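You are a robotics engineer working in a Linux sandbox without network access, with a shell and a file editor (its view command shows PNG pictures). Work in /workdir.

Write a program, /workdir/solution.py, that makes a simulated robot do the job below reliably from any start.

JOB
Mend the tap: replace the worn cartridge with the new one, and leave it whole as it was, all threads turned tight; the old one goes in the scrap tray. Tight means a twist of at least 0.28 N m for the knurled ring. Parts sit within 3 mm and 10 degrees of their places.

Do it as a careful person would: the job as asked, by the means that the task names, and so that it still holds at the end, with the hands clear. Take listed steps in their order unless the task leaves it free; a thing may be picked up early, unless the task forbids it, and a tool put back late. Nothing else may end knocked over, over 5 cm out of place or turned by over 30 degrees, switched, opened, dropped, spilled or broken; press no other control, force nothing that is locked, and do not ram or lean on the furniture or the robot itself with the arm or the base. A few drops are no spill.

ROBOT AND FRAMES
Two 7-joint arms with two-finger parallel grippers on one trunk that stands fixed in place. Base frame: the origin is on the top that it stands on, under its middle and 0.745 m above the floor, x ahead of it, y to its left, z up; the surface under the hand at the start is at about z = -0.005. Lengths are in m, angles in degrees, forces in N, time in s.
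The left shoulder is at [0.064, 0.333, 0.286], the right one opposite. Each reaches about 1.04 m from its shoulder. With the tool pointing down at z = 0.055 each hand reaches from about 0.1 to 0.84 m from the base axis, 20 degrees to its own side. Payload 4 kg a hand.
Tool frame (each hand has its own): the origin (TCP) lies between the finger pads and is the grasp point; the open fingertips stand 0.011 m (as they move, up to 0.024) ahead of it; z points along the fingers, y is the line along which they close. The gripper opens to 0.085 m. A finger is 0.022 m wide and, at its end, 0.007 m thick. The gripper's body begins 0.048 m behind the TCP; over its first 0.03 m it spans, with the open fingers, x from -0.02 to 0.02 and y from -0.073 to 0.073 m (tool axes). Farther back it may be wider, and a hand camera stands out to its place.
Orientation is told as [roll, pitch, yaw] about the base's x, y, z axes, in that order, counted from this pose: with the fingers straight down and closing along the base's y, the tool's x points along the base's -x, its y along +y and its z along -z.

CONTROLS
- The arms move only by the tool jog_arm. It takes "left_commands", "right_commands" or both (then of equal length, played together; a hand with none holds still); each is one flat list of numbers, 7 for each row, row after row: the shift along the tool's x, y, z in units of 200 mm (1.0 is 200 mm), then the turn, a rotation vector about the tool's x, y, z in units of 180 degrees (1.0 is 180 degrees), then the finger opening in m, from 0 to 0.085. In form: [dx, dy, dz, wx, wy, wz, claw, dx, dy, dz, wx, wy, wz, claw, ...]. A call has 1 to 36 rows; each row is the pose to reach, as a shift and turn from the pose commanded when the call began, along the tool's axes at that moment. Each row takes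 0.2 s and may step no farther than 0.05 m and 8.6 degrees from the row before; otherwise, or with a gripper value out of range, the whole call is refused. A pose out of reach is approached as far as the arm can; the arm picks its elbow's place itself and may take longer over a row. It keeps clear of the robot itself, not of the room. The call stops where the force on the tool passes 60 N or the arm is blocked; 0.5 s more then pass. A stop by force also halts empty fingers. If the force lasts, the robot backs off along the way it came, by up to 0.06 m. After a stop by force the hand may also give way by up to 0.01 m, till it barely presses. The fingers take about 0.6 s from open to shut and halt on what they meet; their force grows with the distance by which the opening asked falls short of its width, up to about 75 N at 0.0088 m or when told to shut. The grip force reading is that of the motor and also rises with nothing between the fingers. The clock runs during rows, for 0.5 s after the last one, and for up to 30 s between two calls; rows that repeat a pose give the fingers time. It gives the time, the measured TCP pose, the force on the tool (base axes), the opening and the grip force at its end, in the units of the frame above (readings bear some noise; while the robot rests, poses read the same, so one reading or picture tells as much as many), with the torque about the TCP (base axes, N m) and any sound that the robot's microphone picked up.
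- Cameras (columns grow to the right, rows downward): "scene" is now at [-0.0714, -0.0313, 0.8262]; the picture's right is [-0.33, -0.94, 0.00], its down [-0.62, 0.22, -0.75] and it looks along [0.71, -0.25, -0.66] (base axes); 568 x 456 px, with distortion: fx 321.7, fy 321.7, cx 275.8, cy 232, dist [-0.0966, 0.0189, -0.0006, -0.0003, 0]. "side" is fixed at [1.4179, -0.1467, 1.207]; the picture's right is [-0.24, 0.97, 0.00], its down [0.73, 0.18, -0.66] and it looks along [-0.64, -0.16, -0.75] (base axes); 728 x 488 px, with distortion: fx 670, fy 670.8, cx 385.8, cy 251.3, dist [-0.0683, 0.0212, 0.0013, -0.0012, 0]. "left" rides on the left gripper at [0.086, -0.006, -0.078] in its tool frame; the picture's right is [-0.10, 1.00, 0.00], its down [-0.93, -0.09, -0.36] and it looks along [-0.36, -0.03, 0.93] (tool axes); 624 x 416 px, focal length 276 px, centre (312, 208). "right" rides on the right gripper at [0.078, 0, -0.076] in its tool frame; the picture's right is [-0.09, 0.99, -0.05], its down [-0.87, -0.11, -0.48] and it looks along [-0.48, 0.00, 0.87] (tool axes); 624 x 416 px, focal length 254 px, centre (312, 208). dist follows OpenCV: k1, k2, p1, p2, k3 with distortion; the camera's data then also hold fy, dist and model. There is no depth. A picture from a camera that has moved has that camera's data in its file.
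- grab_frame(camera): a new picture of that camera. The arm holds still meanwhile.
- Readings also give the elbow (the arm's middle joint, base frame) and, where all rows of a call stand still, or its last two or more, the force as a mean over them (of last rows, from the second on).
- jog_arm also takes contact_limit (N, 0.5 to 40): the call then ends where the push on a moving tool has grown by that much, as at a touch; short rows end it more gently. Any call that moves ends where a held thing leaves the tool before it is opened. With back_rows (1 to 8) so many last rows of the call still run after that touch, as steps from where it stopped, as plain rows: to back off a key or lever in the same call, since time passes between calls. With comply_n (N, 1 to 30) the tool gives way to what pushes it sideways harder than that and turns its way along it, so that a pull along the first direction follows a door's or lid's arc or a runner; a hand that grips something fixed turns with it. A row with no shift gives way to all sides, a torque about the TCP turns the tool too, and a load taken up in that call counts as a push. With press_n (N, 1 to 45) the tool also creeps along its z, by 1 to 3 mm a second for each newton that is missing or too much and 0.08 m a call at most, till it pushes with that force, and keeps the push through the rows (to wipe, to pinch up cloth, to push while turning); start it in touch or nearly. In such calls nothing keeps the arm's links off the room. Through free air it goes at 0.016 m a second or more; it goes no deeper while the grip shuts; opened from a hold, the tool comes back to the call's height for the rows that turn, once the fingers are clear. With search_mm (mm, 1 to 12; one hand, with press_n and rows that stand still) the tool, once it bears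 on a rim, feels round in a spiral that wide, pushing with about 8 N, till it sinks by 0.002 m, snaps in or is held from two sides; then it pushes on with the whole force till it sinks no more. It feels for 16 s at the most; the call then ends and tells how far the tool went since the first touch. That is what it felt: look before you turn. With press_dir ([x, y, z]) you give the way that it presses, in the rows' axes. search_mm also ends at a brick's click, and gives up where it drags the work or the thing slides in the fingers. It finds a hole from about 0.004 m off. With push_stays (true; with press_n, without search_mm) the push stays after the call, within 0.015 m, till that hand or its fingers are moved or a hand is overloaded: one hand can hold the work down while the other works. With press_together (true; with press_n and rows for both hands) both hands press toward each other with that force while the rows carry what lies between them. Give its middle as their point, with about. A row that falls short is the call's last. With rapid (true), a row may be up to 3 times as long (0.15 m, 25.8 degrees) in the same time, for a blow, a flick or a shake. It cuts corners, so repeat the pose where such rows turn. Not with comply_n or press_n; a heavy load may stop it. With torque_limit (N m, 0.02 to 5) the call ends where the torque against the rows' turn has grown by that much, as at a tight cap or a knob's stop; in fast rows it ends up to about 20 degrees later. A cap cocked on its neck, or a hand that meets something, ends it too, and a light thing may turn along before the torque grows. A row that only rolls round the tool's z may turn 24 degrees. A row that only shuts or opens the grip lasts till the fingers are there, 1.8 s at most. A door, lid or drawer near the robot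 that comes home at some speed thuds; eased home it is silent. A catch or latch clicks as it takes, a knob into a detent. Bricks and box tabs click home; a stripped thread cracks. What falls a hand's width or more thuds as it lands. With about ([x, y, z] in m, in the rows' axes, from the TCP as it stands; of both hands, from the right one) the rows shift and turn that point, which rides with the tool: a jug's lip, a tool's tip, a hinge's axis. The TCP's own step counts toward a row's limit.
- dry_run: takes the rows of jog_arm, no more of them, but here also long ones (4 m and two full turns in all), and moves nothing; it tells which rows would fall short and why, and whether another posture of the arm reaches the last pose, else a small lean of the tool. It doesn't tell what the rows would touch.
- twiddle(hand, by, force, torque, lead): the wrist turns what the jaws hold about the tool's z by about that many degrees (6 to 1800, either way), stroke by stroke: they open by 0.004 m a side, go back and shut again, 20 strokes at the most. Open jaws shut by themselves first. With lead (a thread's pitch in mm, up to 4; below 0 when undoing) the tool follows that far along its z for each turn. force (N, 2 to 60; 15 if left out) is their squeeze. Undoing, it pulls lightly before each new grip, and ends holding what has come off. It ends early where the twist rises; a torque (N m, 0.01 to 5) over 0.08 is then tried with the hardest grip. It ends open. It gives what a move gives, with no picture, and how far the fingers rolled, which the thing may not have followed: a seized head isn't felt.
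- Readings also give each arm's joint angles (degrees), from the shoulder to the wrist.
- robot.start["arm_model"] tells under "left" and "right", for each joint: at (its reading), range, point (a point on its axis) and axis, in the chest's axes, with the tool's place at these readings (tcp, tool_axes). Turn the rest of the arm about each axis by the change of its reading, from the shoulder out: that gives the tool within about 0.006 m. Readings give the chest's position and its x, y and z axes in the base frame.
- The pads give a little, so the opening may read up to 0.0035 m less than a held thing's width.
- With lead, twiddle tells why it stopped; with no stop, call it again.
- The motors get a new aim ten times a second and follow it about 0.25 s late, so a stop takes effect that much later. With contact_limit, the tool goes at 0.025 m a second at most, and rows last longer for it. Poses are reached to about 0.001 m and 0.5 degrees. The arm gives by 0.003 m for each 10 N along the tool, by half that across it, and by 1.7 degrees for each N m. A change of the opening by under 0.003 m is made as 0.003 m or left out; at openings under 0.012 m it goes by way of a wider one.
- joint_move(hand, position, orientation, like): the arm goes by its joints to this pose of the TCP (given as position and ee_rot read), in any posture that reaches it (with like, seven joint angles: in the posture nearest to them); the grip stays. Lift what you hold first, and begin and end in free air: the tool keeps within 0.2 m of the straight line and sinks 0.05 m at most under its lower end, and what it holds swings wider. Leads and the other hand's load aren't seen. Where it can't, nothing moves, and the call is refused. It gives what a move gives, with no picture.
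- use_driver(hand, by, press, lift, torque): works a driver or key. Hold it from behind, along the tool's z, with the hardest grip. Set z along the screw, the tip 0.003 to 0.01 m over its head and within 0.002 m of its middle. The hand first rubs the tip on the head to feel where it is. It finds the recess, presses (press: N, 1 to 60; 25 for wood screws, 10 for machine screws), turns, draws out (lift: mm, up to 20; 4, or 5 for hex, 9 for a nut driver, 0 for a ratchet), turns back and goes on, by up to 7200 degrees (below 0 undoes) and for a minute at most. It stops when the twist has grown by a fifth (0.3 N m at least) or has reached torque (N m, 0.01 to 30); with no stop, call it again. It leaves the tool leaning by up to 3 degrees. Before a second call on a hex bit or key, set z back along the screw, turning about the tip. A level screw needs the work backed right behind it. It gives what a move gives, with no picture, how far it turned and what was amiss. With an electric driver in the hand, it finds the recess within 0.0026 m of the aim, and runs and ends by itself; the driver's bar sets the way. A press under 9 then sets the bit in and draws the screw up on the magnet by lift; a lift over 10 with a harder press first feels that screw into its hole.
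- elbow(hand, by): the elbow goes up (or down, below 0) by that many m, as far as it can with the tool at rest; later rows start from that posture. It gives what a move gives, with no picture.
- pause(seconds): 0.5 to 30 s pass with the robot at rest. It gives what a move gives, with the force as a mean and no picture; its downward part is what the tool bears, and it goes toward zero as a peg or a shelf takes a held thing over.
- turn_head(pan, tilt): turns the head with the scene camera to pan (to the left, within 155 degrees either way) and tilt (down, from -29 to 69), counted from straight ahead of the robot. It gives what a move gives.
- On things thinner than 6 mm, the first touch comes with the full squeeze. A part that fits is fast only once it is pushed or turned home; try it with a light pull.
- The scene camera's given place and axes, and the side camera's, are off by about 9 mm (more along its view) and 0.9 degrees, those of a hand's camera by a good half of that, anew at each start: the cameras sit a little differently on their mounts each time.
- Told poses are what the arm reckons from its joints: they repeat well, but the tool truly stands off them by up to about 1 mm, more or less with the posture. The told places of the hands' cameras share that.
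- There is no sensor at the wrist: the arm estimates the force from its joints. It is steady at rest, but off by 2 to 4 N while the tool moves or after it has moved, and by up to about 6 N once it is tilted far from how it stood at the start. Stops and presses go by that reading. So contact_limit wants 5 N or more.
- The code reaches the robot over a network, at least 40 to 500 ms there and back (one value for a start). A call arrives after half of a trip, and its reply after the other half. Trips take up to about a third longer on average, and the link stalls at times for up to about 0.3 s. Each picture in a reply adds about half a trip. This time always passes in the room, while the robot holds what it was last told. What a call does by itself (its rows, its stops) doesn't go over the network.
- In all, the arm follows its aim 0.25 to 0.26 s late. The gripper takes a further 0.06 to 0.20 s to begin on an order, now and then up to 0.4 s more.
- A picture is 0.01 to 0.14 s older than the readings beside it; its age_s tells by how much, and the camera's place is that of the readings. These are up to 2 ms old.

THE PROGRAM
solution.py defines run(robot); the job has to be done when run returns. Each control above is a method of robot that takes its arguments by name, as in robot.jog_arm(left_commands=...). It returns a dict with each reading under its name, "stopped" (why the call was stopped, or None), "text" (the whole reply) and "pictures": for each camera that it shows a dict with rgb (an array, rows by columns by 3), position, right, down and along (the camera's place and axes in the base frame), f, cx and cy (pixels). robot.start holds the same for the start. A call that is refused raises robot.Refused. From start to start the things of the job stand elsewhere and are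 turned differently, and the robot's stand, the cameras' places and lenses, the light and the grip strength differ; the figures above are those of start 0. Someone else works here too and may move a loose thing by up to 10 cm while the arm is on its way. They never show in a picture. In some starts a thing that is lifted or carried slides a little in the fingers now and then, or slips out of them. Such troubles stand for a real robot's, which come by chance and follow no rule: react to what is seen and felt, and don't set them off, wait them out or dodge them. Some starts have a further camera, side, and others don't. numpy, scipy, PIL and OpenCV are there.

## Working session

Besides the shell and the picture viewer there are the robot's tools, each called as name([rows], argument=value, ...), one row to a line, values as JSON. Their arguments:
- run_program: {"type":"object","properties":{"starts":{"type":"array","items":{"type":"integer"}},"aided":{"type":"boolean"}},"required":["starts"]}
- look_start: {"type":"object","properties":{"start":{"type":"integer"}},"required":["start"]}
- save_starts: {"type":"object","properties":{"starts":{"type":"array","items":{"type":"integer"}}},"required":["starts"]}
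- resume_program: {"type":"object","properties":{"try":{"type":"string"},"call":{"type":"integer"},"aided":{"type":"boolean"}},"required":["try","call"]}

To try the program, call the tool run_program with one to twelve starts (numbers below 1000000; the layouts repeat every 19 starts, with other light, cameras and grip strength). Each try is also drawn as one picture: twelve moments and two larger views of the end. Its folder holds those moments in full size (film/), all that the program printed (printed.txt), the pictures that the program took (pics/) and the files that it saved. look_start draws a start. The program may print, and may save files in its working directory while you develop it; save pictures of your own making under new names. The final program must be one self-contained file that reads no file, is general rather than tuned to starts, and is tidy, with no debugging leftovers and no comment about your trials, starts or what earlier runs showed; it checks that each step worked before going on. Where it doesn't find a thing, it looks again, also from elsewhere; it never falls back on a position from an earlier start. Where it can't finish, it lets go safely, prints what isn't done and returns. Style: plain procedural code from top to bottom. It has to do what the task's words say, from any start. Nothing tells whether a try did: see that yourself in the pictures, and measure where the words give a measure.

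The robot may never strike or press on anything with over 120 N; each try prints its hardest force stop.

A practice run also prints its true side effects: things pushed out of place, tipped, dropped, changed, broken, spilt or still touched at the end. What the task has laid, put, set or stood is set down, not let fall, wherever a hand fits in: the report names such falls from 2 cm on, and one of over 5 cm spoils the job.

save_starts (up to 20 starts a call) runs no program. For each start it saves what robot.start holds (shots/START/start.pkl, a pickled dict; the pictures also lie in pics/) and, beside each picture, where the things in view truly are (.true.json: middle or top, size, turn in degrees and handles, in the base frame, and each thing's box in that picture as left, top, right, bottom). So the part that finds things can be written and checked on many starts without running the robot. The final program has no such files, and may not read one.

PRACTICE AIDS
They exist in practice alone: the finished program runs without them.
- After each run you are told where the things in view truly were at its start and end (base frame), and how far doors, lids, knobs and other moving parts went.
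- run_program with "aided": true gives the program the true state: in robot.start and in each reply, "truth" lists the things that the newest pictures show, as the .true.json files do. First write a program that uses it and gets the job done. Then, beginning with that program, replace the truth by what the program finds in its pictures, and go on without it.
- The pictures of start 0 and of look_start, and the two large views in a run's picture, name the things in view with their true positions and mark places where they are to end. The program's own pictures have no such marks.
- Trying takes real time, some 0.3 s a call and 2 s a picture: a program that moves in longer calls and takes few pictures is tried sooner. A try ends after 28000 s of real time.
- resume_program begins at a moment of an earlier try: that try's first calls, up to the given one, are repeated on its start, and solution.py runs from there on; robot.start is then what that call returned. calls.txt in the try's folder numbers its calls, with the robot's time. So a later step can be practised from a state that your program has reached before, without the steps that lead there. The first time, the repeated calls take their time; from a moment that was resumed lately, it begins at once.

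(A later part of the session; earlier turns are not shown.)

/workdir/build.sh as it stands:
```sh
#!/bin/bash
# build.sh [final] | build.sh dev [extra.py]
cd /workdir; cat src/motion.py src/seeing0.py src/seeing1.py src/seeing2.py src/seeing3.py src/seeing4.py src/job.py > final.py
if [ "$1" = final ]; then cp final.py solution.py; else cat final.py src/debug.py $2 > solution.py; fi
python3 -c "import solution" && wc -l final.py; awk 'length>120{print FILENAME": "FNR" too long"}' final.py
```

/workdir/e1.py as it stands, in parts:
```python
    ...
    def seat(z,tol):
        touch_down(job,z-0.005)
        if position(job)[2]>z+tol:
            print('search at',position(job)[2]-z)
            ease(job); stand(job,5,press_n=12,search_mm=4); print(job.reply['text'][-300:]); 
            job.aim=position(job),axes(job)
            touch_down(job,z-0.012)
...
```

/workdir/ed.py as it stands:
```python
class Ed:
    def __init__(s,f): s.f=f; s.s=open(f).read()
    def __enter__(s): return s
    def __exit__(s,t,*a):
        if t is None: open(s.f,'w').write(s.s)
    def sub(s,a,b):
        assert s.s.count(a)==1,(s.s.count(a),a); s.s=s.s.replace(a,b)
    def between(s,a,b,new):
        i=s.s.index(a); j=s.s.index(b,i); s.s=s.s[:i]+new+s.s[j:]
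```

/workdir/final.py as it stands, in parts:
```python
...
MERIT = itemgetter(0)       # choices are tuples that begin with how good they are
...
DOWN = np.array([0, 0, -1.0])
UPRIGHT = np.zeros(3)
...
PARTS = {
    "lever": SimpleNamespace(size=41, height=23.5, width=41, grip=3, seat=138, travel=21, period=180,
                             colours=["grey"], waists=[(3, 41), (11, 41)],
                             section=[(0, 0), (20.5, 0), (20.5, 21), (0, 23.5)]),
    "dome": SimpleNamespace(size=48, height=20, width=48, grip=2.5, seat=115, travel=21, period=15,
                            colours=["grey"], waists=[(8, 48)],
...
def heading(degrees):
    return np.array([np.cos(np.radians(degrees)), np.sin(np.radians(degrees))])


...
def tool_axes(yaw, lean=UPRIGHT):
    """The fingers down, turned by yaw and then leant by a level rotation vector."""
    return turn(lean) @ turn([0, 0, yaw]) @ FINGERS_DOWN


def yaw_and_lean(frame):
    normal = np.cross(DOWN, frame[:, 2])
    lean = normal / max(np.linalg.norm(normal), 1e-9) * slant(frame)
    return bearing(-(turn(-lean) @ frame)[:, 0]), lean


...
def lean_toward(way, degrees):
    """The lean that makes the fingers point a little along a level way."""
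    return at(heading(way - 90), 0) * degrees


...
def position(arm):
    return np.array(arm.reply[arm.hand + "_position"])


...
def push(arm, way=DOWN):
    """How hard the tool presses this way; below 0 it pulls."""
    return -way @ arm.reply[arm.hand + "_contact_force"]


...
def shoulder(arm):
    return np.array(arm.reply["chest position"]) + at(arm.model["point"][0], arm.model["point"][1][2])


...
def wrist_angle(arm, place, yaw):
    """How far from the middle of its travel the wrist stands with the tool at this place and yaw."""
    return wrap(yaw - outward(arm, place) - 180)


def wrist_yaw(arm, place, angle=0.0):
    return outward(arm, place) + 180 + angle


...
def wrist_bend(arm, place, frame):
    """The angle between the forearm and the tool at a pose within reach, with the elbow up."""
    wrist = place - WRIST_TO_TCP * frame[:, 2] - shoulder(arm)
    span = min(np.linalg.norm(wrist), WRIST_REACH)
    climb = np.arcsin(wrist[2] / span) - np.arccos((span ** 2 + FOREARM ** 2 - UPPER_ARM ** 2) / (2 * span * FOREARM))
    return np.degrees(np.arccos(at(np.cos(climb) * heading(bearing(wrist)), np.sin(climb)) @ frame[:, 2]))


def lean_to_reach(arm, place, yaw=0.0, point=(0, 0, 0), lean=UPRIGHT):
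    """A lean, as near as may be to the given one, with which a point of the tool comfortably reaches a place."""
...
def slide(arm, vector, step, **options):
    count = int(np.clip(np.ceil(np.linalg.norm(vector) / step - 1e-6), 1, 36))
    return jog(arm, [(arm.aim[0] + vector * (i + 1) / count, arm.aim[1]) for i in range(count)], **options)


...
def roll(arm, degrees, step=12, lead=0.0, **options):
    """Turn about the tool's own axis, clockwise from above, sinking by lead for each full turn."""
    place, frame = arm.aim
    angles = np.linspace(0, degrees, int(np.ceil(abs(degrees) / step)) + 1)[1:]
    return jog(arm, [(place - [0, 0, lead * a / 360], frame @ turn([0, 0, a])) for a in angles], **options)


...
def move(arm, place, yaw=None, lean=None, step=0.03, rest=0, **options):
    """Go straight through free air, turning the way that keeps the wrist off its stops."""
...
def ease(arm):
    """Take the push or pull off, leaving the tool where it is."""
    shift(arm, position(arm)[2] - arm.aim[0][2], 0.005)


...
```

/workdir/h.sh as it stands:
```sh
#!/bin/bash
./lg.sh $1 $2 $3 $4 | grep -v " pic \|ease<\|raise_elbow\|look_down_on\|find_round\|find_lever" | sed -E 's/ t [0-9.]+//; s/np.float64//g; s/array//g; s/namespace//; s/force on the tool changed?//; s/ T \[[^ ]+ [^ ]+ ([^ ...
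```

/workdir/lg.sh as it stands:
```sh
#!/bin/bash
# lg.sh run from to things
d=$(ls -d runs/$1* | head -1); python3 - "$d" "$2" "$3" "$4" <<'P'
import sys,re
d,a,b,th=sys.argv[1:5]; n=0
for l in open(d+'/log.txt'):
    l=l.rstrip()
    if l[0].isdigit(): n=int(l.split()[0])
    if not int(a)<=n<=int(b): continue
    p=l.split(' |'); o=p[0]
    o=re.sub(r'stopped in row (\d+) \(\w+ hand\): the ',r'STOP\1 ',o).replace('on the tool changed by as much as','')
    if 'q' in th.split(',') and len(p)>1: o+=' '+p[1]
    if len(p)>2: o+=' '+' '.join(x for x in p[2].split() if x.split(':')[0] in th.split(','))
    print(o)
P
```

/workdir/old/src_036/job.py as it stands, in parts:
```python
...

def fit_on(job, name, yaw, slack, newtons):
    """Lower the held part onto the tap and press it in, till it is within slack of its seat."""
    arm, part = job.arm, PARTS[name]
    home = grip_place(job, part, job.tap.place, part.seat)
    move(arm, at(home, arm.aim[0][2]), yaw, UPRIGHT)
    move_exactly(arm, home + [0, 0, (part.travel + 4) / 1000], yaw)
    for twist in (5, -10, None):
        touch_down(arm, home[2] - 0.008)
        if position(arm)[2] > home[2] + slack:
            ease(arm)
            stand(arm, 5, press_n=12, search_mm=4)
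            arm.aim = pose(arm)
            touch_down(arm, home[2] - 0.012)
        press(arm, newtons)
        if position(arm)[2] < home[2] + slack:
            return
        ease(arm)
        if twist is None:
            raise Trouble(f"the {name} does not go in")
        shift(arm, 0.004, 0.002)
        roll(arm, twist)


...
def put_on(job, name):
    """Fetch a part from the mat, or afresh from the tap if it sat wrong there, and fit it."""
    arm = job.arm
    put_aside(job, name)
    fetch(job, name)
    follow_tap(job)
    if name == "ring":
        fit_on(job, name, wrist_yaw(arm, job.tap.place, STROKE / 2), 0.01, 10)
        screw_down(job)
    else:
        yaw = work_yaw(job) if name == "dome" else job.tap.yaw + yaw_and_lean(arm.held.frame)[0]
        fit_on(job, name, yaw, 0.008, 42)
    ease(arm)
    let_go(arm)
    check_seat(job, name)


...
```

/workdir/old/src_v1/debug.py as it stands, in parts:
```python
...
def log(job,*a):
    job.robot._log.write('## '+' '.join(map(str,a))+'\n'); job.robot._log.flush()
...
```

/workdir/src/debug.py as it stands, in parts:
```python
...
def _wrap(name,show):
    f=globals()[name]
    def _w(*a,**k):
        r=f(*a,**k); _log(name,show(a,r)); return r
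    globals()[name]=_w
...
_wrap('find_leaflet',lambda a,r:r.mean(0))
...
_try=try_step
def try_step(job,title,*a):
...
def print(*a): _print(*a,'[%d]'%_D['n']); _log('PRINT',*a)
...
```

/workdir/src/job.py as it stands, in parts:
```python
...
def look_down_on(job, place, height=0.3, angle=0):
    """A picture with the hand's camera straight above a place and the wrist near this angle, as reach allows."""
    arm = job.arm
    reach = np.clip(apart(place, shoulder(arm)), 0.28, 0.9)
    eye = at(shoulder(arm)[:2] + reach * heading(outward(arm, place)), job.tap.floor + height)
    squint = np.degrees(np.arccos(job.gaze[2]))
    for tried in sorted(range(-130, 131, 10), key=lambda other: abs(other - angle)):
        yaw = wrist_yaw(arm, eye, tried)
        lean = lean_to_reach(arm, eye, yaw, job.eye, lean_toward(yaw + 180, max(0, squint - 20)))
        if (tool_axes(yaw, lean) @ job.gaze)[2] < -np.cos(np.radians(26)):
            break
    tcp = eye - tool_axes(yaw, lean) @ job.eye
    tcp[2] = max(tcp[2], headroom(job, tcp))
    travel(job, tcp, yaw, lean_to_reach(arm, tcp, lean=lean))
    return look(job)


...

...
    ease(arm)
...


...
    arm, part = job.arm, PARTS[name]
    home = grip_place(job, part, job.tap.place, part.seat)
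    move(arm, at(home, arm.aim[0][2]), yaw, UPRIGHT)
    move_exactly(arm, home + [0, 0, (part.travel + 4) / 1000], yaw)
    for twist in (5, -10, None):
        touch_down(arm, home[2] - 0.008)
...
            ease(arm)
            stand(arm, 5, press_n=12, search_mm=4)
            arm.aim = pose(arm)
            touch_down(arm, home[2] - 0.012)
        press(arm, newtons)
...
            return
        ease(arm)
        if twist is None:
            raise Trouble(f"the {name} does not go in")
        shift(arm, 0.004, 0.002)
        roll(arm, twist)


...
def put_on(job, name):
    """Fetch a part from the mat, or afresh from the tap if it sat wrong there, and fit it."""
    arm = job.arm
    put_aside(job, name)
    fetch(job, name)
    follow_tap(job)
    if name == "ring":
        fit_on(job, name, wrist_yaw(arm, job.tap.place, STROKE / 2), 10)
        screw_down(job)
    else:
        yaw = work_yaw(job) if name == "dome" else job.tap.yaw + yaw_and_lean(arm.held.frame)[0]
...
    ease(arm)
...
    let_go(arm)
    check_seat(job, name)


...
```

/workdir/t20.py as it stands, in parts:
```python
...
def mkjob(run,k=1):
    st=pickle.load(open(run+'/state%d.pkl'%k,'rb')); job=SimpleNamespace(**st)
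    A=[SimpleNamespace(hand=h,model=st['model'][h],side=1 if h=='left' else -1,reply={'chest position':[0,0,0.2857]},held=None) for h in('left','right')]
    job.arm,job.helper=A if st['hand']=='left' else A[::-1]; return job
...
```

```bash
cd /workdir && python3 - <<'E'
from ed import Ed
with Ed('src/job.py') as e:
    e.sub('''def fit_on(job, name, yaw, slack, newtons):
    """Lower the held part onto the tap and press it in, till it is within slack of its seat."""
''','''def has_entered(arm, home):
    """Whether the held part is in its seat. It may have slid in the fingers, so a hand a little high feels sideways."""
    proud = position(arm)[2] - home[2]
    if not 0.008 < proud < 0.017:
        return proud <= 0.008
    ease(arm)
    way, pushes = arm.aim[1][:, 1], []
    for distance in (0.0025, -0.005, 0.0025):
        slide(arm, distance * way, 0.0025)
        pushes.append(push(arm, way))
    return pushes[0] - pushes[1] > 8


def fit_on(job, name, yaw, newtons):
    """Lower the held part onto the tap, feel for its seat if need be, and press it in."""
''')
    e.sub('''        if position(arm)[2] > home[2] + slack:
''','''        if not has_entered(arm, home):
''')
    e.sub('''        if position(arm)[2] < home[2] + slack:
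''','''        if has_entered(arm, home):
''')
    e.sub('STROKE / 2), 0.01, 10)','STROKE / 2), 10)')
    e.sub('''        fit_on(job, name, yaw, 0.008, 42)
    ease(arm)
''','''        fit_on(job, name, yaw, 42)
    ease(arm)
    if name == "new cartridge":     # feeling for its seat may have turned it
        move(arm, arm.aim[0], yaw, yaw_and_lean(arm.aim[1])[1])
''')
with Ed('src/debug.py') as e:
    e.sub("_try=try_step","_wrap('has_entered',lambda a,r:(round(1000*(position(a[0])[2]-a[1][2]),1),bool(r)))\n_try=try_step")
import glob,re
out=[]
for f in sorted(glob.glob('runs/03[169]*/log.txt')):
    t=open(f).read()
    if 'STAGE put the dome on' not in t: continue
    ys=[int(y) for y in re.findall(r'knur:[-\d,]+/(-?\d+)',t[t.rindex('tighten<'):])]
    out.append((f[5:-8],len(ys),min(ys)-ys[0],max(ys)-ys[0]))
print(len(out),[o for o in out if o[2] or o[3]])
E
cat > e9.py <<'E'

_fetch=fetch
def fetch(job,name):
    part=PARTS[name]; g=part.grip; part.grip=g+{'lever':10,'dome':9,'ring':8.5,'new cartridge':9.5}[name]*(job.attempt==0)
    try: _fetch(job,name)
    finally: part.grip=g
E
./build.sh dev e9.py
```

```text
33 [('031_start31', 41, -1, 0), ('031_start93', 37, -1, 0), ('031_start96', 41, -1, 0), ('036_start100', 42, -1, 0), ('036_start102', 37, -1, 0), ('036_start103', 40, -1, 0), ('036_start95', 53, -1, 0), ('039_start113', 39, -1, 0), ('039_start125', 40, -1, 0), ('039_start128', 37, -1, 0), ('039_start133', 104, -1, 3)]
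1910 final.py
```

run_program(starts=[113,125,128,133], aided=true)

```text
start 113: the program ran to its end; ended at 1674 s after 785 calls; force stops 0; side effects: none; picture: runs/040_start113/film.png
truly, at the start (base frame, m): new cartridge middle [0.375, 0.466, 0.038], turned -108.0 degrees; chrome dome middle [0.412, 0.294, 0.121], turned 148.0 degrees; tap lever middle [0.428, 0.319, 0.147], turned 148.0 degrees; scrap tray top [0.246, 0.51, 0.008], turned 30.0 degrees; tap leaflet middle [0.312, 0.065, 0.139], turned 139.0 degrees; mixer tap middle [0.429, 0.321, 0.058], turned 148.0 degrees; tap repair board middle [0.454, 0.332, 0.001], turned 137.0 degrees; scrap tray middle [0.246, 0.51, 0.016], turned 30.0 degrees
truly, at the end (base frame, m): new cartridge middle [0.398, 0.274, 0.112], turned 148.0 degrees; chrome dome middle [0.397, 0.273, 0.121], turned 109.0 degrees; tap lever middle [0.413, 0.299, 0.147], turned 149.0 degrees; worn cartridge middle [0.245, 0.509, 0.042], turned 67.0 degrees; scrap tray top [0.247, 0.511, 0.008], turned 30.0 degrees; mixer tap middle [0.414, 0.301, 0.058], turned 148.0 degrees; tap repair board middle [0.456, 0.333, 0.001], turned 137.0 degrees; scrap tray middle [0.247, 0.511, 0.016], turned 30.0 degrees; tap leaflet middle [0.311, 0.064, 0.139], turned 139.0 degrees
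Trying to put the new cartridge in: the new cartridge does not go in. [325]
Trying to put the dome on: the dome slipped. [542]
Trying to put the dome on: a place is out of reach. [565]
Trying to put the dome on: the dome is not to be found. [639]
The tap is mended, and the worn cartridge is in the tray. [785]

start 125: the program ran to its end; ended at 1162 s after 626 calls; force stops 0; side effects: none; picture: runs/040_start125/film.png
truly, at the start (base frame, m): new cartridge middle [0.626, -0.351, 0.037], turned 28.0 degrees; chrome dome middle [0.353, -0.412, 0.129], turned 46.0 degrees; tap lever middle [0.377, -0.435, 0.157], turned 46.0 degrees; scrap tray top [0.515, -0.238, 0.004], turned 47.0 degrees; mixer tap middle [0.379, -0.437, 0.059], turned 46.0 degrees; tap repair board middle [0.395, -0.47, -0.003], turned 37.0 degrees; tap leaflet middle [0.283, -0.109, 0.129], turned 42.0 degrees; scrap tray middle [0.515, -0.238, 0.011], turned 47.0 degrees
truly, at the end (base frame, m): new cartridge middle [0.354, -0.413, 0.119], turned 46.0 degrees; chrome dome middle [0.353, -0.412, 0.129], turned -178.0 degrees; tap lever middle [0.377, -0.435, 0.157], turned 46.0 degrees; worn cartridge middle [0.515, -0.237, 0.041], turned -170.0 degrees; scrap tray top [0.515, -0.238, 0.004], turned 47.0 degrees; mixer tap middle [0.379, -0.437, 0.059], turned 46.0 degrees; tap repair board middle [0.396, -0.471, -0.003], turned 37.0 degrees; scrap tray middle [0.515, -0.238, 0.011], turned 47.0 degrees; tap leaflet middle [0.283, -0.109, 0.129], turned 42.0 degrees
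Trying to take the lever off: the lever slipped. [46]
Trying to take the lever off: the fingers missed the lever. [158]
The tap is mended, and the worn cartridge is in the tray. [626]

start 128: the program ran to its end; ended at 1047 s after 588 calls; force stops 0; side effects: none; picture: runs/040_start128/film.png
truly, at the start (base frame, m): new cartridge middle [0.609, 0.098, 0.035], turned 101.0 degrees; chrome dome middle [0.496, -0.106, 0.118], turned 70.0 degrees; tap lever middle [0.524, -0.116, 0.143], turned 70.0 degrees; scrap tray top [0.506, 0.113, 0.006], turned -41.0 degrees; mixer tap middle [0.527, -0.117, 0.055], turned 70.0 degrees; tap repair board middle [0.53, -0.143, -0.001], turned 77.0 degrees; tap leaflet middle [0.224, -0.014, 0.129], turned 74.0 degrees; scrap tray middle [0.506, 0.113, 0.012], turned -41.0 degrees
truly, at the end (base frame, m): new cartridge middle [0.499, -0.106, 0.109], turned 68.0 degrees; chrome dome middle [0.498, -0.105, 0.118], turned -23.0 degrees; tap lever middle [0.526, -0.116, 0.143], turned 69.0 degrees; worn cartridge middle [0.506, 0.115, 0.039], turned -140.0 degrees; scrap tray top [0.507, 0.114, 0.006], turned -41.0 degrees; mixer tap middle [0.528, -0.117, 0.055], turned 70.0 degrees; tap repair board middle [0.532, -0.143, -0.001], turned 77.0 degrees; tap leaflet middle [0.224, -0.014, 0.129], turned 74.0 degrees; scrap tray middle [0.507, 0.114, 0.012], turned -41.0 degrees
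Trying to put the dome on: the dome slipped. [450]
The tap is mended, and the worn cartridge is in the tray. [588]

start 133: the program ran to its end; ended at 1560 s after 841 calls; force stops 0; side effects: none; picture: runs/040_start133/film.png
truly, at the start (base frame, m): new cartridge middle [0.829, -0.392, 0.038], turned -100.0 degrees; chrome dome middle [0.607, -0.399, 0.127], turned 46.0 degrees; tap lever middle [0.63, -0.421, 0.154], turned 46.0 degrees; scrap tray top [0.767, -0.267, 0.006], turned 38.0 degrees; mixer tap middle [0.632, -0.423, 0.06], turned 46.0 degrees; tap leaflet middle [0.436, -0.155, 0.131], turned 56.0 degrees; tap repair board middle [0.634, -0.439, -0.001], turned 51.0 degrees
truly, at the end (base frame, m): new cartridge middle [0.615, -0.397, 0.117], turned 40.0 degrees; chrome dome middle [0.614, -0.396, 0.127], turned 172.0 degrees; tap lever middle [0.635, -0.42, 0.154], turned 40.0 degrees; worn cartridge middle [0.77, -0.266, 0.042], turned -176.0 degrees; scrap tray top [0.768, -0.268, 0.006], turned 38.0 degrees; mixer tap middle [0.637, -0.422, 0.06], turned 40.0 degrees; tap repair board middle [0.637, -0.44, -0.001], turned 51.0 degrees; scrap tray middle [0.768, -0.268, 0.013], turned 38.0 degrees; tap leaflet middle [0.436, -0.155, 0.131], turned 56.0 degrees
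Trying to put the new cartridge in: the new cartridge does not go in. [389]
Trying to put the lever on: the lever slipped. [706]
The tap is mended, and the worn cartridge is in the tray. [841]
```

```bash
cd /workdir && python3 - <<'E'
import glob,re
for f in sorted(glob.glob('runs/040*/log.txt')):
    L=open(f).read().split('\n'); o=f[5:-8]; key=None
    for i,l in enumerate(L):
        if 'STAGE' in l:
            key={'new':'new','screw the':'knur','dome on':'chro','lever on':'leve'}; key=[v for k,v in key.items() if k in l]; key=key[0] if key else None
            if key and 'unscrew' not in l: o+='\n  '+key
        if l.startswith('## has_entered'):
            z=re.search(key+r':-?\d+,-?\d+,(-?\d+)/-?\d+/(\d+)',L[i-1]); o+=' '+l[15:].replace(' ','').replace('np.float64','')+(z and 'z%s/%s'%z.groups() or '')
            if 'has_entered' in L[i-1]:
                import numpy as np
                F=[np.array(re.search(r'F \[([^]]*)\]',L[i-k])[1].split(),float) for k in(3,2)]; o+='dF%.0f'%np.linalg.norm((F[0]-F[1])[:2])
        if 'PRINT' in l: o+=' !'+l[-22:]
    print(o)
E
./h.sh 040_start113 540 566 chro 170 | grep -v "track_slab" | tail -8;  grep "## examine\|likely" runs/040_start113/log.txt | cut -c1-150; grep -n "knur" runs/039_start133/log.txt | sed -E 's/^[0-9]+:([0-9]+) ([^ ]+).*(knur:[^ ]+).*(mixe:[^ ]+).*/\1 \2 \3 \4/' | awk '$1>500{split($3,a,"/");split($4,b,"/"); k=a[2]" "b[2]; if(k!=p)print $1,$2,k; p=k}' | tail -12
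```

```text
040_start113
  new ((36.7),False)z140/0 ((8.8),False)z112/1dF8 ((9.4),False)z113/1dF7 ((8.8),False)z112/1dF7 ((10.0),True)z113/1dF9 ((8.7),False)z112/1dF7 !tridge does not go in. ((30.6),False)z142/0 ((0.1),True)z112/2
  knur ((22.8),False)z135/0 ((7.1),True)z119/0
  chro ! on: the dome slipped. !place is out of reach. !me is not to be found. ((11.3),False)z133/0dF2 ((-0.5),True)z121/0
  leve ((8.9),False)z147/0dF8 ((9.0),True)z147/0dF8 !tridge is in the tray.
040_start125 !ff: the lever slipped. !gers missed the lever.
  new ((43.5),False)z151/0 ((10.4),True)z119/1dF9
  knur ((8.3),False)z128/0dF8 ((7.6),True)z128/0
  chro ((11.1),True)z131/0dF9 ((10.1),True)z129/0dF10
  leve ((10.4),True)z157/0dF12 ((10.3),True)z157/0dF12 !tridge is in the tray.
040_start128
  new ((9.2),False)z109/0dF6 ((9.3),False)z109/0dF6 ((9.0),False)z109/1dF5 ((8.9),False)z109/0dF6 ((12.7),False)z113/0dF8 ((8.8),True)z109/0dF9
  knur ((6.5),True)z116/0 ((6.5),True)z116/0
  chro ((19.8),False)z129/0 ! on: the dome slipped. ((1.5),True)z120/0 ((0.2),True)z118/0
  leve ((10.4),False)z145/0dF7 ((9.2),True)z143/0dF8 !tridge is in the tray.
040_start133
  new ((42.4),False)z147/0 ((12.7),False)z117/1dF5 ((14.1),False)z119/1dF7 ((12.5),False)z117/0dF7 ((14.8),True)z119/0dF8 ((12.3),False)z117/0dF9 !tridge does not go in. ((32.3),False)z149/1 ((6.7),True)z123/3
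  knur ((8.2),True)z126/5dF10 ((8.1),True)z126/5dF9
  chro ((21.2),False)z140/0 ((8.6),True)z127/0dF10
  leve !on: the lever slipped. ((1.0),True)z155/0 ((-0.9),True)z154/0 !tridge is in the tray.
551 grip<squeeze<take_off [406.7 288.7 136.1] [0.1 0.0 -51.8] F [1.7 -0.5 5.2] T-0.15 w 38.9   chro:486,76,13/41/15
552 grip<let_go<take_off [407.0 288.7 135.8] [0.1 0.0 -51.8] F [0.9 -1.8 -1.0] T-0.05 w 53.6   chro:486,76,13/41/15
553 slide<let_go<take_off [406.6 288.8 176.4] [0.1 -0.1 -51.8] F [-0.8 -0.6 -0.8] T-0.14 w 53.6   chro:486,76,13/41/15
554 move<rise<find_fallen [406.5 288.8 229.1] [0.2 -0.1 -51.8] F [0.3 -0.4 -1.9] T-0.15 w 53.6   chro:486,76,13/41/15
## spot ('lever', (place=([0.5617, 0.2107]), yaw=(58.0663)))
## spot ('tray', (place=([0.2469, 0.5121]), yaw=30.9637, sides=([0.1159, 0.0943])))
560 move<travel<hover [406.9 287.9 228.4] [-0.1 -0.1 -118.2] F [-0.2 0.7 -2.5] T0.05 w 85.1   chro:486,76,13/41/15
## PRINT Trying to put the dome on: a place is out of reach.
## likely_places [[0.777, 0.338], [0.837, 0.33], [0.861, 0.274], [0.273, 0.558], [0.225, 0.466], [0.141, 0.394]]
## examine ('dome', np.float64(-0.05), array([0.7764, 0.3151, 0.0336]), array([0.6926, 0.7201, 0.0414]), array([ 0.6307, -0.6325,  0.4496]))
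## examine ('dome', np.float64(-0.06), array([0.8279, 0.2924, 0.0234]), array([-0.6587, -0.6626,  0.3565]), array([ 0.6581, -0.2777,  0.6998]))
## examine ('dome', np.float64(-0.05), array([0.8469, 0.2565, 0.0361]), array([ 0.6531,  0.7062, -0.2732]), array([ 0.1028, -0.4401, -0.892 ]))
## examine ('dome', np.float64(0.02), array([0.2318, 0.5601, 0.0182]), array([-0.5465,  0.8375,  0.    ]), array([-0.8375, -0.5465,  0.    ]))
## examine ('dome', np.float64(-0.06), array([0.2069, 0.4682, 0.0212]), array([ 0.8608,  0.4994, -0.098 ]), array([ 0.5079, -0.8304,  0.2291]))
## examine ('dome', np.float64(-0.05), array([0.1151, 0.3667, 0.0173]), array([ 0.9333, -0.0117, -0.359 ]), array([0.3448, 0.3092, 0.8863]))
## likely_places [[0.473, 0.092], [0.721, 0.364], [0.801, 0.14], [0.225, 0.46], [0.553, 0.004], [0.797, 0.232]]
## examine ('dome', np.float64(0.21), array([0.4873, 0.0763, 0.0118]), array([-0.1237, -0.1843,  0.975 ]), array([-0.2008, -0.9576, -0.2065]))
501 grip<turn_back<screw_down 54 47
507 roll<screw_down<put_on -122 47
515 roll<screw_down<put_on 146 47
517 grip<turn_back<screw_down 145 47
520 grip<tighten<screw_down 145 48
523 slide<press<tighten 144 48
524 roll<tighten<screw_down 141 48
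525 tighten<screw_down<put_on 140 48
527 slide<ease<put_on 139 47
577 fit_on<put_on 140 48
586 roll<fit_on<put_on 143 51
```

```bash
cd /workdir && python3 - <<'E'
from ed import Ed
with Ed('src/job.py') as e:
    e.sub('''    for distance in (0.0025, -0.005, 0.0025):
        slide(arm, distance * way, 0.0025)
        pushes.append(push(arm, way))
    return pushes[0] - pushes[1] > 8
''','''    for distance in (0.004, -0.008, 0.004):
        slide(arm, distance * way, 0.002)
        pushes.append(push(arm, way))
    return pushes[0] - pushes[1] > 7
''')
    e.sub('''        roll(arm, twist)
''','''        if part.period >= 90:
            roll(arm, twist)
''')
    e.sub('''    squint = np.degrees(np.arccos(job.gaze[2]))
    for tried in sorted(range(-130, 131, 10), key=lambda other: abs(other - angle)):
        yaw = wrist_yaw(arm, eye, tried)
        lean = lean_to_reach(arm, eye, yaw, job.eye, lean_toward(yaw + 180, max(0, squint - 20)))
        if (tool_axes(yaw, lean) @ job.gaze)[2] < -np.cos(np.radians(26)):
            break
''','''    squint, choices = np.degrees(np.arccos(job.gaze[2])), [(-np.inf, wrist_yaw(arm, eye), UPRIGHT)]
    for tried in range(-130, 131, 10):
        yaw = wrist_yaw(arm, eye, tried)
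        with suppress(Trouble):
            lean = lean_to_reach(arm, eye, yaw, job.eye, lean_toward(yaw + 180, max(0, squint - 20)))
            askance = np.degrees(np.arccos(DOWN @ tool_axes(yaw, lean) @ job.gaze * 0.9999))
            choices.append((-100 * max(askance, 26) - abs(tried - angle), yaw, lean))
    _, yaw, lean = max(choices, key=MERIT)
''')
E
cat > t38.py <<'E'
from t20 import *
import glob
bad=0;N=0;worst=[]
def travel(job,tcp,yaw,lean): job.out=(tcp,yaw,lean)
def look(job): return None
t0=time.process_time()
for run in sorted(glob.glob('runs/04*'))+sorted(glob.glob('runs/039*')):
    job=mkjob(run)
    for r in (0.1,0.3,0.35,0.45,0.7,0.8,0.95):
      for h in (0.3,0.36,0.42):
        p=shoulder(job.arm)[:2]+r*heading(20*job.arm.side); N+=1
        try: look_down_on(job,p,h)
        except Trouble: bad+=1; print(run,r,h); continue
        tcp,yaw,lean=job.out; worst.append((round(np.degrees(np.arccos(DOWN@tool_axes(yaw,lean)@job.gaze))),r,h,round(np.linalg.norm(lean)),round(wrist_angle(job.arm,tcp,yaw)),round(wrist_bend(job.arm,tcp,tool_axes(yaw,lean))),round(np.degrees(np.arccos(job.gaze[2])))))
print(bad,N,(time.process_time()-t0)/N); print(sorted(worst)[::-1][:14]); print(sorted(worst,key=lambda w:-w[3])[:8])
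E
python3 t38.py
```

```text
Traceback (most recent call last):
  File "/workdir/t38.py", line 12, in <module>
    try: look_down_on(job,p,h)
         ~~~~~~~~~~~~^^^^^^^^^
  File "src/job.py", line 59, in look_down_on
    travel(job, tcp, yaw, lean_to_reach(arm, tcp, lean=lean))
    ~~~~~~^^^^^^^^^^^^^^^^^^^^^^^^^^^^^^^^^^^^^^^^^^^^^^^^^^^
  File "src/job.py", line 21, in travel
    arm, way = job.arm, np.linspace(job.arm.aim[0], place, 20)
                                    ^^^^^^^^^^^
AttributeError: 'types.SimpleNamespace' object has no attribute 'aim'
```

```bash
cd /workdir && sed -i 's/^t0=time.process_time()/import t20; t20.travel=travel; t20.look=look; t0=time.process_time()/' t38.py && python3 t38.py
```

```text
0 336 0.05093375063392857
[(30, 0.95, 0.42, 51, 0, 37, 22), (30, 0.95, 0.42, 51, -10, 39, 21), (29, 0.95, 0.42, 51, 0, 38, 22), (28, 0.95, 0.42, 51, 0, 38, 24), (28, 0.95, 0.42, 51, 0, 38, 23), (28, 0.95, 0.42, 51, -11, 38, 24), (28, 0.95, 0.42, 51, -11, 38, 24), (28, 0.95, 0.42, 49, 0, 40, 21), (28, 0.95, 0.42, 49, 0, 40, 21), (27, 0.95, 0.42, 52, 0, 37, 25), (27, 0.95, 0.42, 52, 0, 37, 25), (27, 0.95, 0.42, 52, 0, 37, 25), (27, 0.3, 0.36, 13, -95, 84, 25), (26, 0.95, 0.42, 52, 0, 36, 27)]
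[(26, 0.95, 0.42, 52, 0, 36, 27), (27, 0.95, 0.42, 52, 0, 37, 25), (26, 0.95, 0.42, 52, 0, 36, 27), (25, 0.95, 0.42, 52, 0, 37, 27), (27, 0.95, 0.42, 52, 0, 37, 25), (27, 0.95, 0.42, 52, 0, 37, 25), (28, 0.95, 0.42, 51, -11, 38, 24), (23, 0.95, 0.42, 51, 0, 37, 28)]
```

```bash
cd /workdir && grep "## examine\|likely\|## pick_up" runs/040_start125/log.txt | sed -E 's/np.float64//g; s/array//g' | cut -c1-130; ./h.sh 040_start125 150 160 leve 150; ./h.sh 040_start125 190 300 leve 150 | grep "take<\|grip<let\|PRINT\|still" | head -12; ./build.sh dev
```

```text
## likely_places [[0.308, -0.5], [0.344, -0.452], [0.792, -0.22], [0.248, -0.768], [0.568, -0.232], [0.732, -0.42]]
## examine ('lever', (0.13), ([ 0.304 , -0.5032,  0.0544]), ([ 0.9579, -0.2807,  0.0605]), ([0.2317, 0.8799, 0.4149]))
## pick_up w0.042 d9 phi90
## likely_places [[0.44, -0.304], [0.78, -0.432], [0.728, -0.5], [0.436, -0.372], [0.5, -0.3], [0.296, -0.736]]
## examine ('lever', (0.22), ([ 0.4435, -0.2899,  0.0189]), ([-0.0829, -0.3771, -0.9225]), ([-0.0841, -0.9197,  0.3835]))
## pick_up w0.042 d9 phi180
## still_there ('lever', np.False_)
151 slide<swing<turn_over [430.5 -283.1 224.0] [-0.2 4.4 120.9] F [-0.2 0.5 -0.7] T-0.16 w 57.2  {'left hand out of reach approached as far as the arm
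152 swing<turn_over<stand_up [478.4 164.3 450.1] [0.1 -0.1 158.4] F [-1.8 -0.1 -0.3] T-0.03 w 57.2   leve:440,-322,31/173/152
153 swing<turn_over<stand_up [493.4 450.9 450.0] [0.1 -0.2 -164.5] F [-1.0 0.4 -0.6] T0.06 w 57.2   leve:440,-322,31/173/152
154 swing<turn_over<stand_up [331.5 688.2 450.0] [-0.1 -0.2 -127.0] F [-0.8 -0.2 0.3] T0.03 w 57.2   leve:440,-322,31/173/152
155 swing<turn_over<stand_up [59.9 779.8 450.0] [0.0 0.2 -89.9] F [-1.6 0.9 -0.3] T-0.03 w 57.2   leve:440,-322,31/173/152
156 slide<swing<turn_over [59.7 -779.9 450.0] [0.0 0.2 90.0] F [0.0 -1.1 -0.3] T0.04 w 34.8   leve:440,-322,31/173/152
157 swing<turn_over<stand_up [332.1 -688.8 450.0] [0.2 -0.2 127.1] F [-0.9 -1.6 -0.1] T-0.12 w 34.8   leve:440,-322,31/173/152
158 swing<turn_over<stand_up [493.2 -451.1 450.4] [0.0 0.3 164.5] F [0.0 -1.2 0.4] T-0.06 w 34.8   leve:440,-322,31/173/152
## PRINT Trying to take the lever off: the fingers missed the lever.
160 grip<get_clear [493.0 -451.5 450.3] [0.0 0.2 164.4] F [0.0 -1.2 0.5] T-0.08 w 46.9   leve:440,-322,31/173/152
197 slide<take<pick_up [444.8 -281.0 39.5] [9.5 -20.9 -127.5] F [-0.5 -0.4 -0.3] T0.02 w 56.3   leve:440,-322,31/173/152
198 grip<take<pick_up [445.8 -281.6 39.6] [9.5 -20.8 -127.5] F [-0.1 -0.9 0.9] T-0.08 w 43.6   leve:441,-322,31/172/152
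220 slide<take<hand_over [479.6 4.8 468.6] [0.4 -45.0 -90.3] F [-0.3 0.6 1.7] T0.1 w 57.2   leve:450,-12,436/136/130
221 grip<take<hand_over [479.3 5.2 468.7] [0.6 -44.8 -90.4] F [-1.2 1.3 1.9] T0.01 w 44.4   leve:451,-12,436/135/130
222 grip<let_go<hand_over [480.0 -15.7 465.6] [-44.9 0.6 179.7] F [1.1 -0.8 -0.5] T0.18 w 57.6   leve:451,-12,435/136/130
235 slide<take<hand_over [480.5 -5.9 456.1] [-45.0 -0.1 -179.8] F [-0.1 -1.2 -0.6] T0.02 w 57.6   leve:509,-14,438/53/41
236 grip<take<hand_over [480.3 -6.2 456.1] [-44.8 -0.1 -180.0] F [1.4 -3.5 -1.4] T0.1 w 44.0   leve:509,-13,439/52/42
237 grip<let_go<hand_over [479.6 17.2 455.0] [0.0 45.0 90.2] F [-0.5 -0.4 1.7] T0.02 w 59.2   leve:508,-13,439/52/42
253 grip<let_go<park [243.9 -640.0 22.3] [0.2 -0.1 166.1] F [0.0 -0.8 0.3] T-0.01 w 57.2   leve:266,-663,15/46/0
## still_there ('lever', np.True_)
273 grip<let_go<park [358.7 -635.2 23.9] [0.1 0.0 135.7] F [-0.5 -0.4 -1.2] T0.05 w 64.0   leve:266,-663,15/46/0
## still_there ('dome', np.True_)
1913 final.py
```

```bash
cd /workdir && ./h.sh 040_start125 70 150 leve 175 | grep -v "swing<\|move_exactly\|spot\|track\|free_place" | head -40
```

```text
## likely_places [[0.308, -0.5], [0.344, -0.452], [0.792, -0.22], [0.248, -0.768], [0.568, -0.232], [0.732, -0.42]]
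## examine ('lever', (0.13), ([ 0.304 , -0.5032,  0.0544]), ([ 0.9579, -0.2807,  0.0605]), ([0.2317, 0.8799, 0.4149]))
81 move<travel<pick_up [288.1 -511.5 225.1] [-11.6 -1.2 164.1] F [0.7 -1.3 -0.1] T0.17 w 85.1   leve:314,-477,71/-114/87
82 move<pick_up<stand_up [287.8 -510.8 125.6] [-9.5 3.2 163.6] F [-0.6 -1.6 0.1] T0.21 w 56.3   leve:314,-477,71/-114/87
84 slide<creep<take [294.1 -502.7 66.9] [-9.4 3.3 163.6] F [1.0 -0.9 -0.4] T0.17 w 56.3   leve:314,-477,71/-114/87
85 slide<take<pick_up [294.1 -502.5 67.1] [-9.4 3.3 163.6] F [0.9 -0.9 -0.3] T0.17 w 56.3   leve:314,-477,71/-114/87
86 grip<take<pick_up [294.2 -502.6 67.2] [-9.4 3.3 163.6] F [1.1 -0.8 -0.4] T0.18 w 44.0   leve:314,-477,71/-114/87
87 slide<pick_up<stand_up [288.0 -511.1 126.0] [-9.4 3.3 163.7] F [0.1 -0.9 -1.8] T-0.05 w 44.0   leve:308,-486,130/-114/87
## pick_up w0.042 d9 phi90
88 move<rise<turn_over [287.7 -511.2 225.1] [-11.3 -1.0 163.9] F [-1.3 -0.9 -2.3] T-0.08 w 44.0   leve:308,-486,229/-107/92
108 slide<creep<take [480.0 16.9 468.8] [45.0 0.2 179.9] F [-1.3 1.1 1.7] T0.18 w 56.3   leve:510,-11,456/-122/135
109 slide<take<hand_over [480.2 17.2 468.9] [45.0 0.2 180.0] F [-1.2 1.1 1.7] T0.16 w 56.3   leve:510,-11,456/-122/135
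110 grip<take<hand_over [480.3 18.7 467.9] [45.0 0.3 -179.6] F [0.3 2.3 0.8] T0.29 w 43.6   leve:510,-11,457/-122/135
111 grip<let_go<hand_over [479.4 -3.1 465.2] [-0.2 -44.9 90.4] F [2.6 -0.9 0.1] T0.27 w 58.1   leve:510,-13,457/-123/135
112 slide<let_go<hand_over [479.9 -73.6 535.9] [-0.2 -44.8 90.4] F [1.4 -0.6 -0.7] T0.18 w 58.1   leve:510,-13,457/-122/135
113 slide<hand_over<turn_over [479.3 88.8 538.9] [45.1 0.2 -179.9] F [0.2 -1.5 0.5] T0.2 w 43.6   leve:509,59,528/-122/135
126 slide<creep<take [450.4 -32.0 507.0] [-90.1 -62.8 -179.7] F [2.4 -4.1 -1.1] T0.53 w 35.2   leve:460,1,477/-180/86
127 slide<take<hand_over [450.3 -32.0 507.2] [-90.1 -62.8 -179.8] F [2.3 -3.7 -1.4] T0.52 w 35.2   leve:460,1,477/-179/86
128 grip<take<hand_over [450.7 -31.7 506.9] [-90.1 -62.8 -179.8] F [3.4 -2.8 -1.7] T0.58 w 0.0   leve:460,1,477/-179/85
129 grip<take<hand_over [450.7 -31.7 506.9] [-90.1 -62.8 -179.8] F [3.3 -2.6 -1.5] T0.58 w 34.8   leve:460,2,477/-179/85
130 slide<take<hand_over [451.3 -92.0 507.0] [-89.9 -62.8 180.0] F [2.0 -1.6 -1.6] T0.39 w 34.8   leve:460,1,477/-179/85
131 move<turn_over<stand_up [502.0 -296.4 458.1] [-12.7 -2.0 171.3] F [0.4 -0.6 -0.2] T0.03 w 34.8   leve:460,2,477/-179/85
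132 move<turn_over<stand_up [510.6 -329.6 449.7] [-0.1 -0.3 -179.6] F [-0.2 0.1 -0.3] T-0.08 w 34.8   leve:460,1,477/-179/85
133 move<turn_over<stand_up [500.1 236.6 450.7] [24.0 14.0 151.3] F [0.0 -0.2 -0.8] T0.07 w 43.6   leve:519,200,442/-149/148
134 move<turn_over<stand_up [509.1 329.9 450.0] [-0.1 0.1 -180.0] F [-0.8 0.1 -0.2] T0.01 w 43.6   leve:540,316,426/-115/174
142 move<travel<hover [432.2 -285.5 385.9] [-0.4 24.4 120.6] F [-1.3 0.4 -0.6] T0.13 w 42.9   leve:438,-326,375/-175/151
143 move<travel<hover [431.5 -285.6 224.8] [-0.1 11.2 120.7] F [-1.1 0.0 1.6] T0.08 w 42.9   leve:435,-323,206/-177/164
144 move<set_down<park [433.1 -285.9 61.0] [0.0 4.7 120.6] F [-1.0 1.3 3.4] T0.07 w 42.9   leve:436,-322,39/-178/169
145 slide<creep<touch_down [433.3 -284.6 43.9] [0.2 4.6 120.7] F [-0.3 -0.4 1.6] T0.07 w 42.9 STOP10   leve:434,-319,34/-176/147
146 slide<creep<touch_down [433.7 -285.0 44.2] [0.0 4.3 120.7] F [-0.6 1.9 4.2] T-0.02 w 42.9   leve:435,-320,34/-176/148
148 grip<let_go<park [432.6 -284.9 44.6] [-0.1 4.1 120.9] F [-0.5 -0.3 0.5] T-0.02 w 57.2   leve:440,-322,31/173/152
149 slide<let_go<park [430.7 -282.3 84.2] [-0.1 4.1 120.9] F [-0.1 1.0 0.0] T-0.01 w 57.2   leve:440,-322,31/173/152
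## still_there ('lever', np.False_)
```

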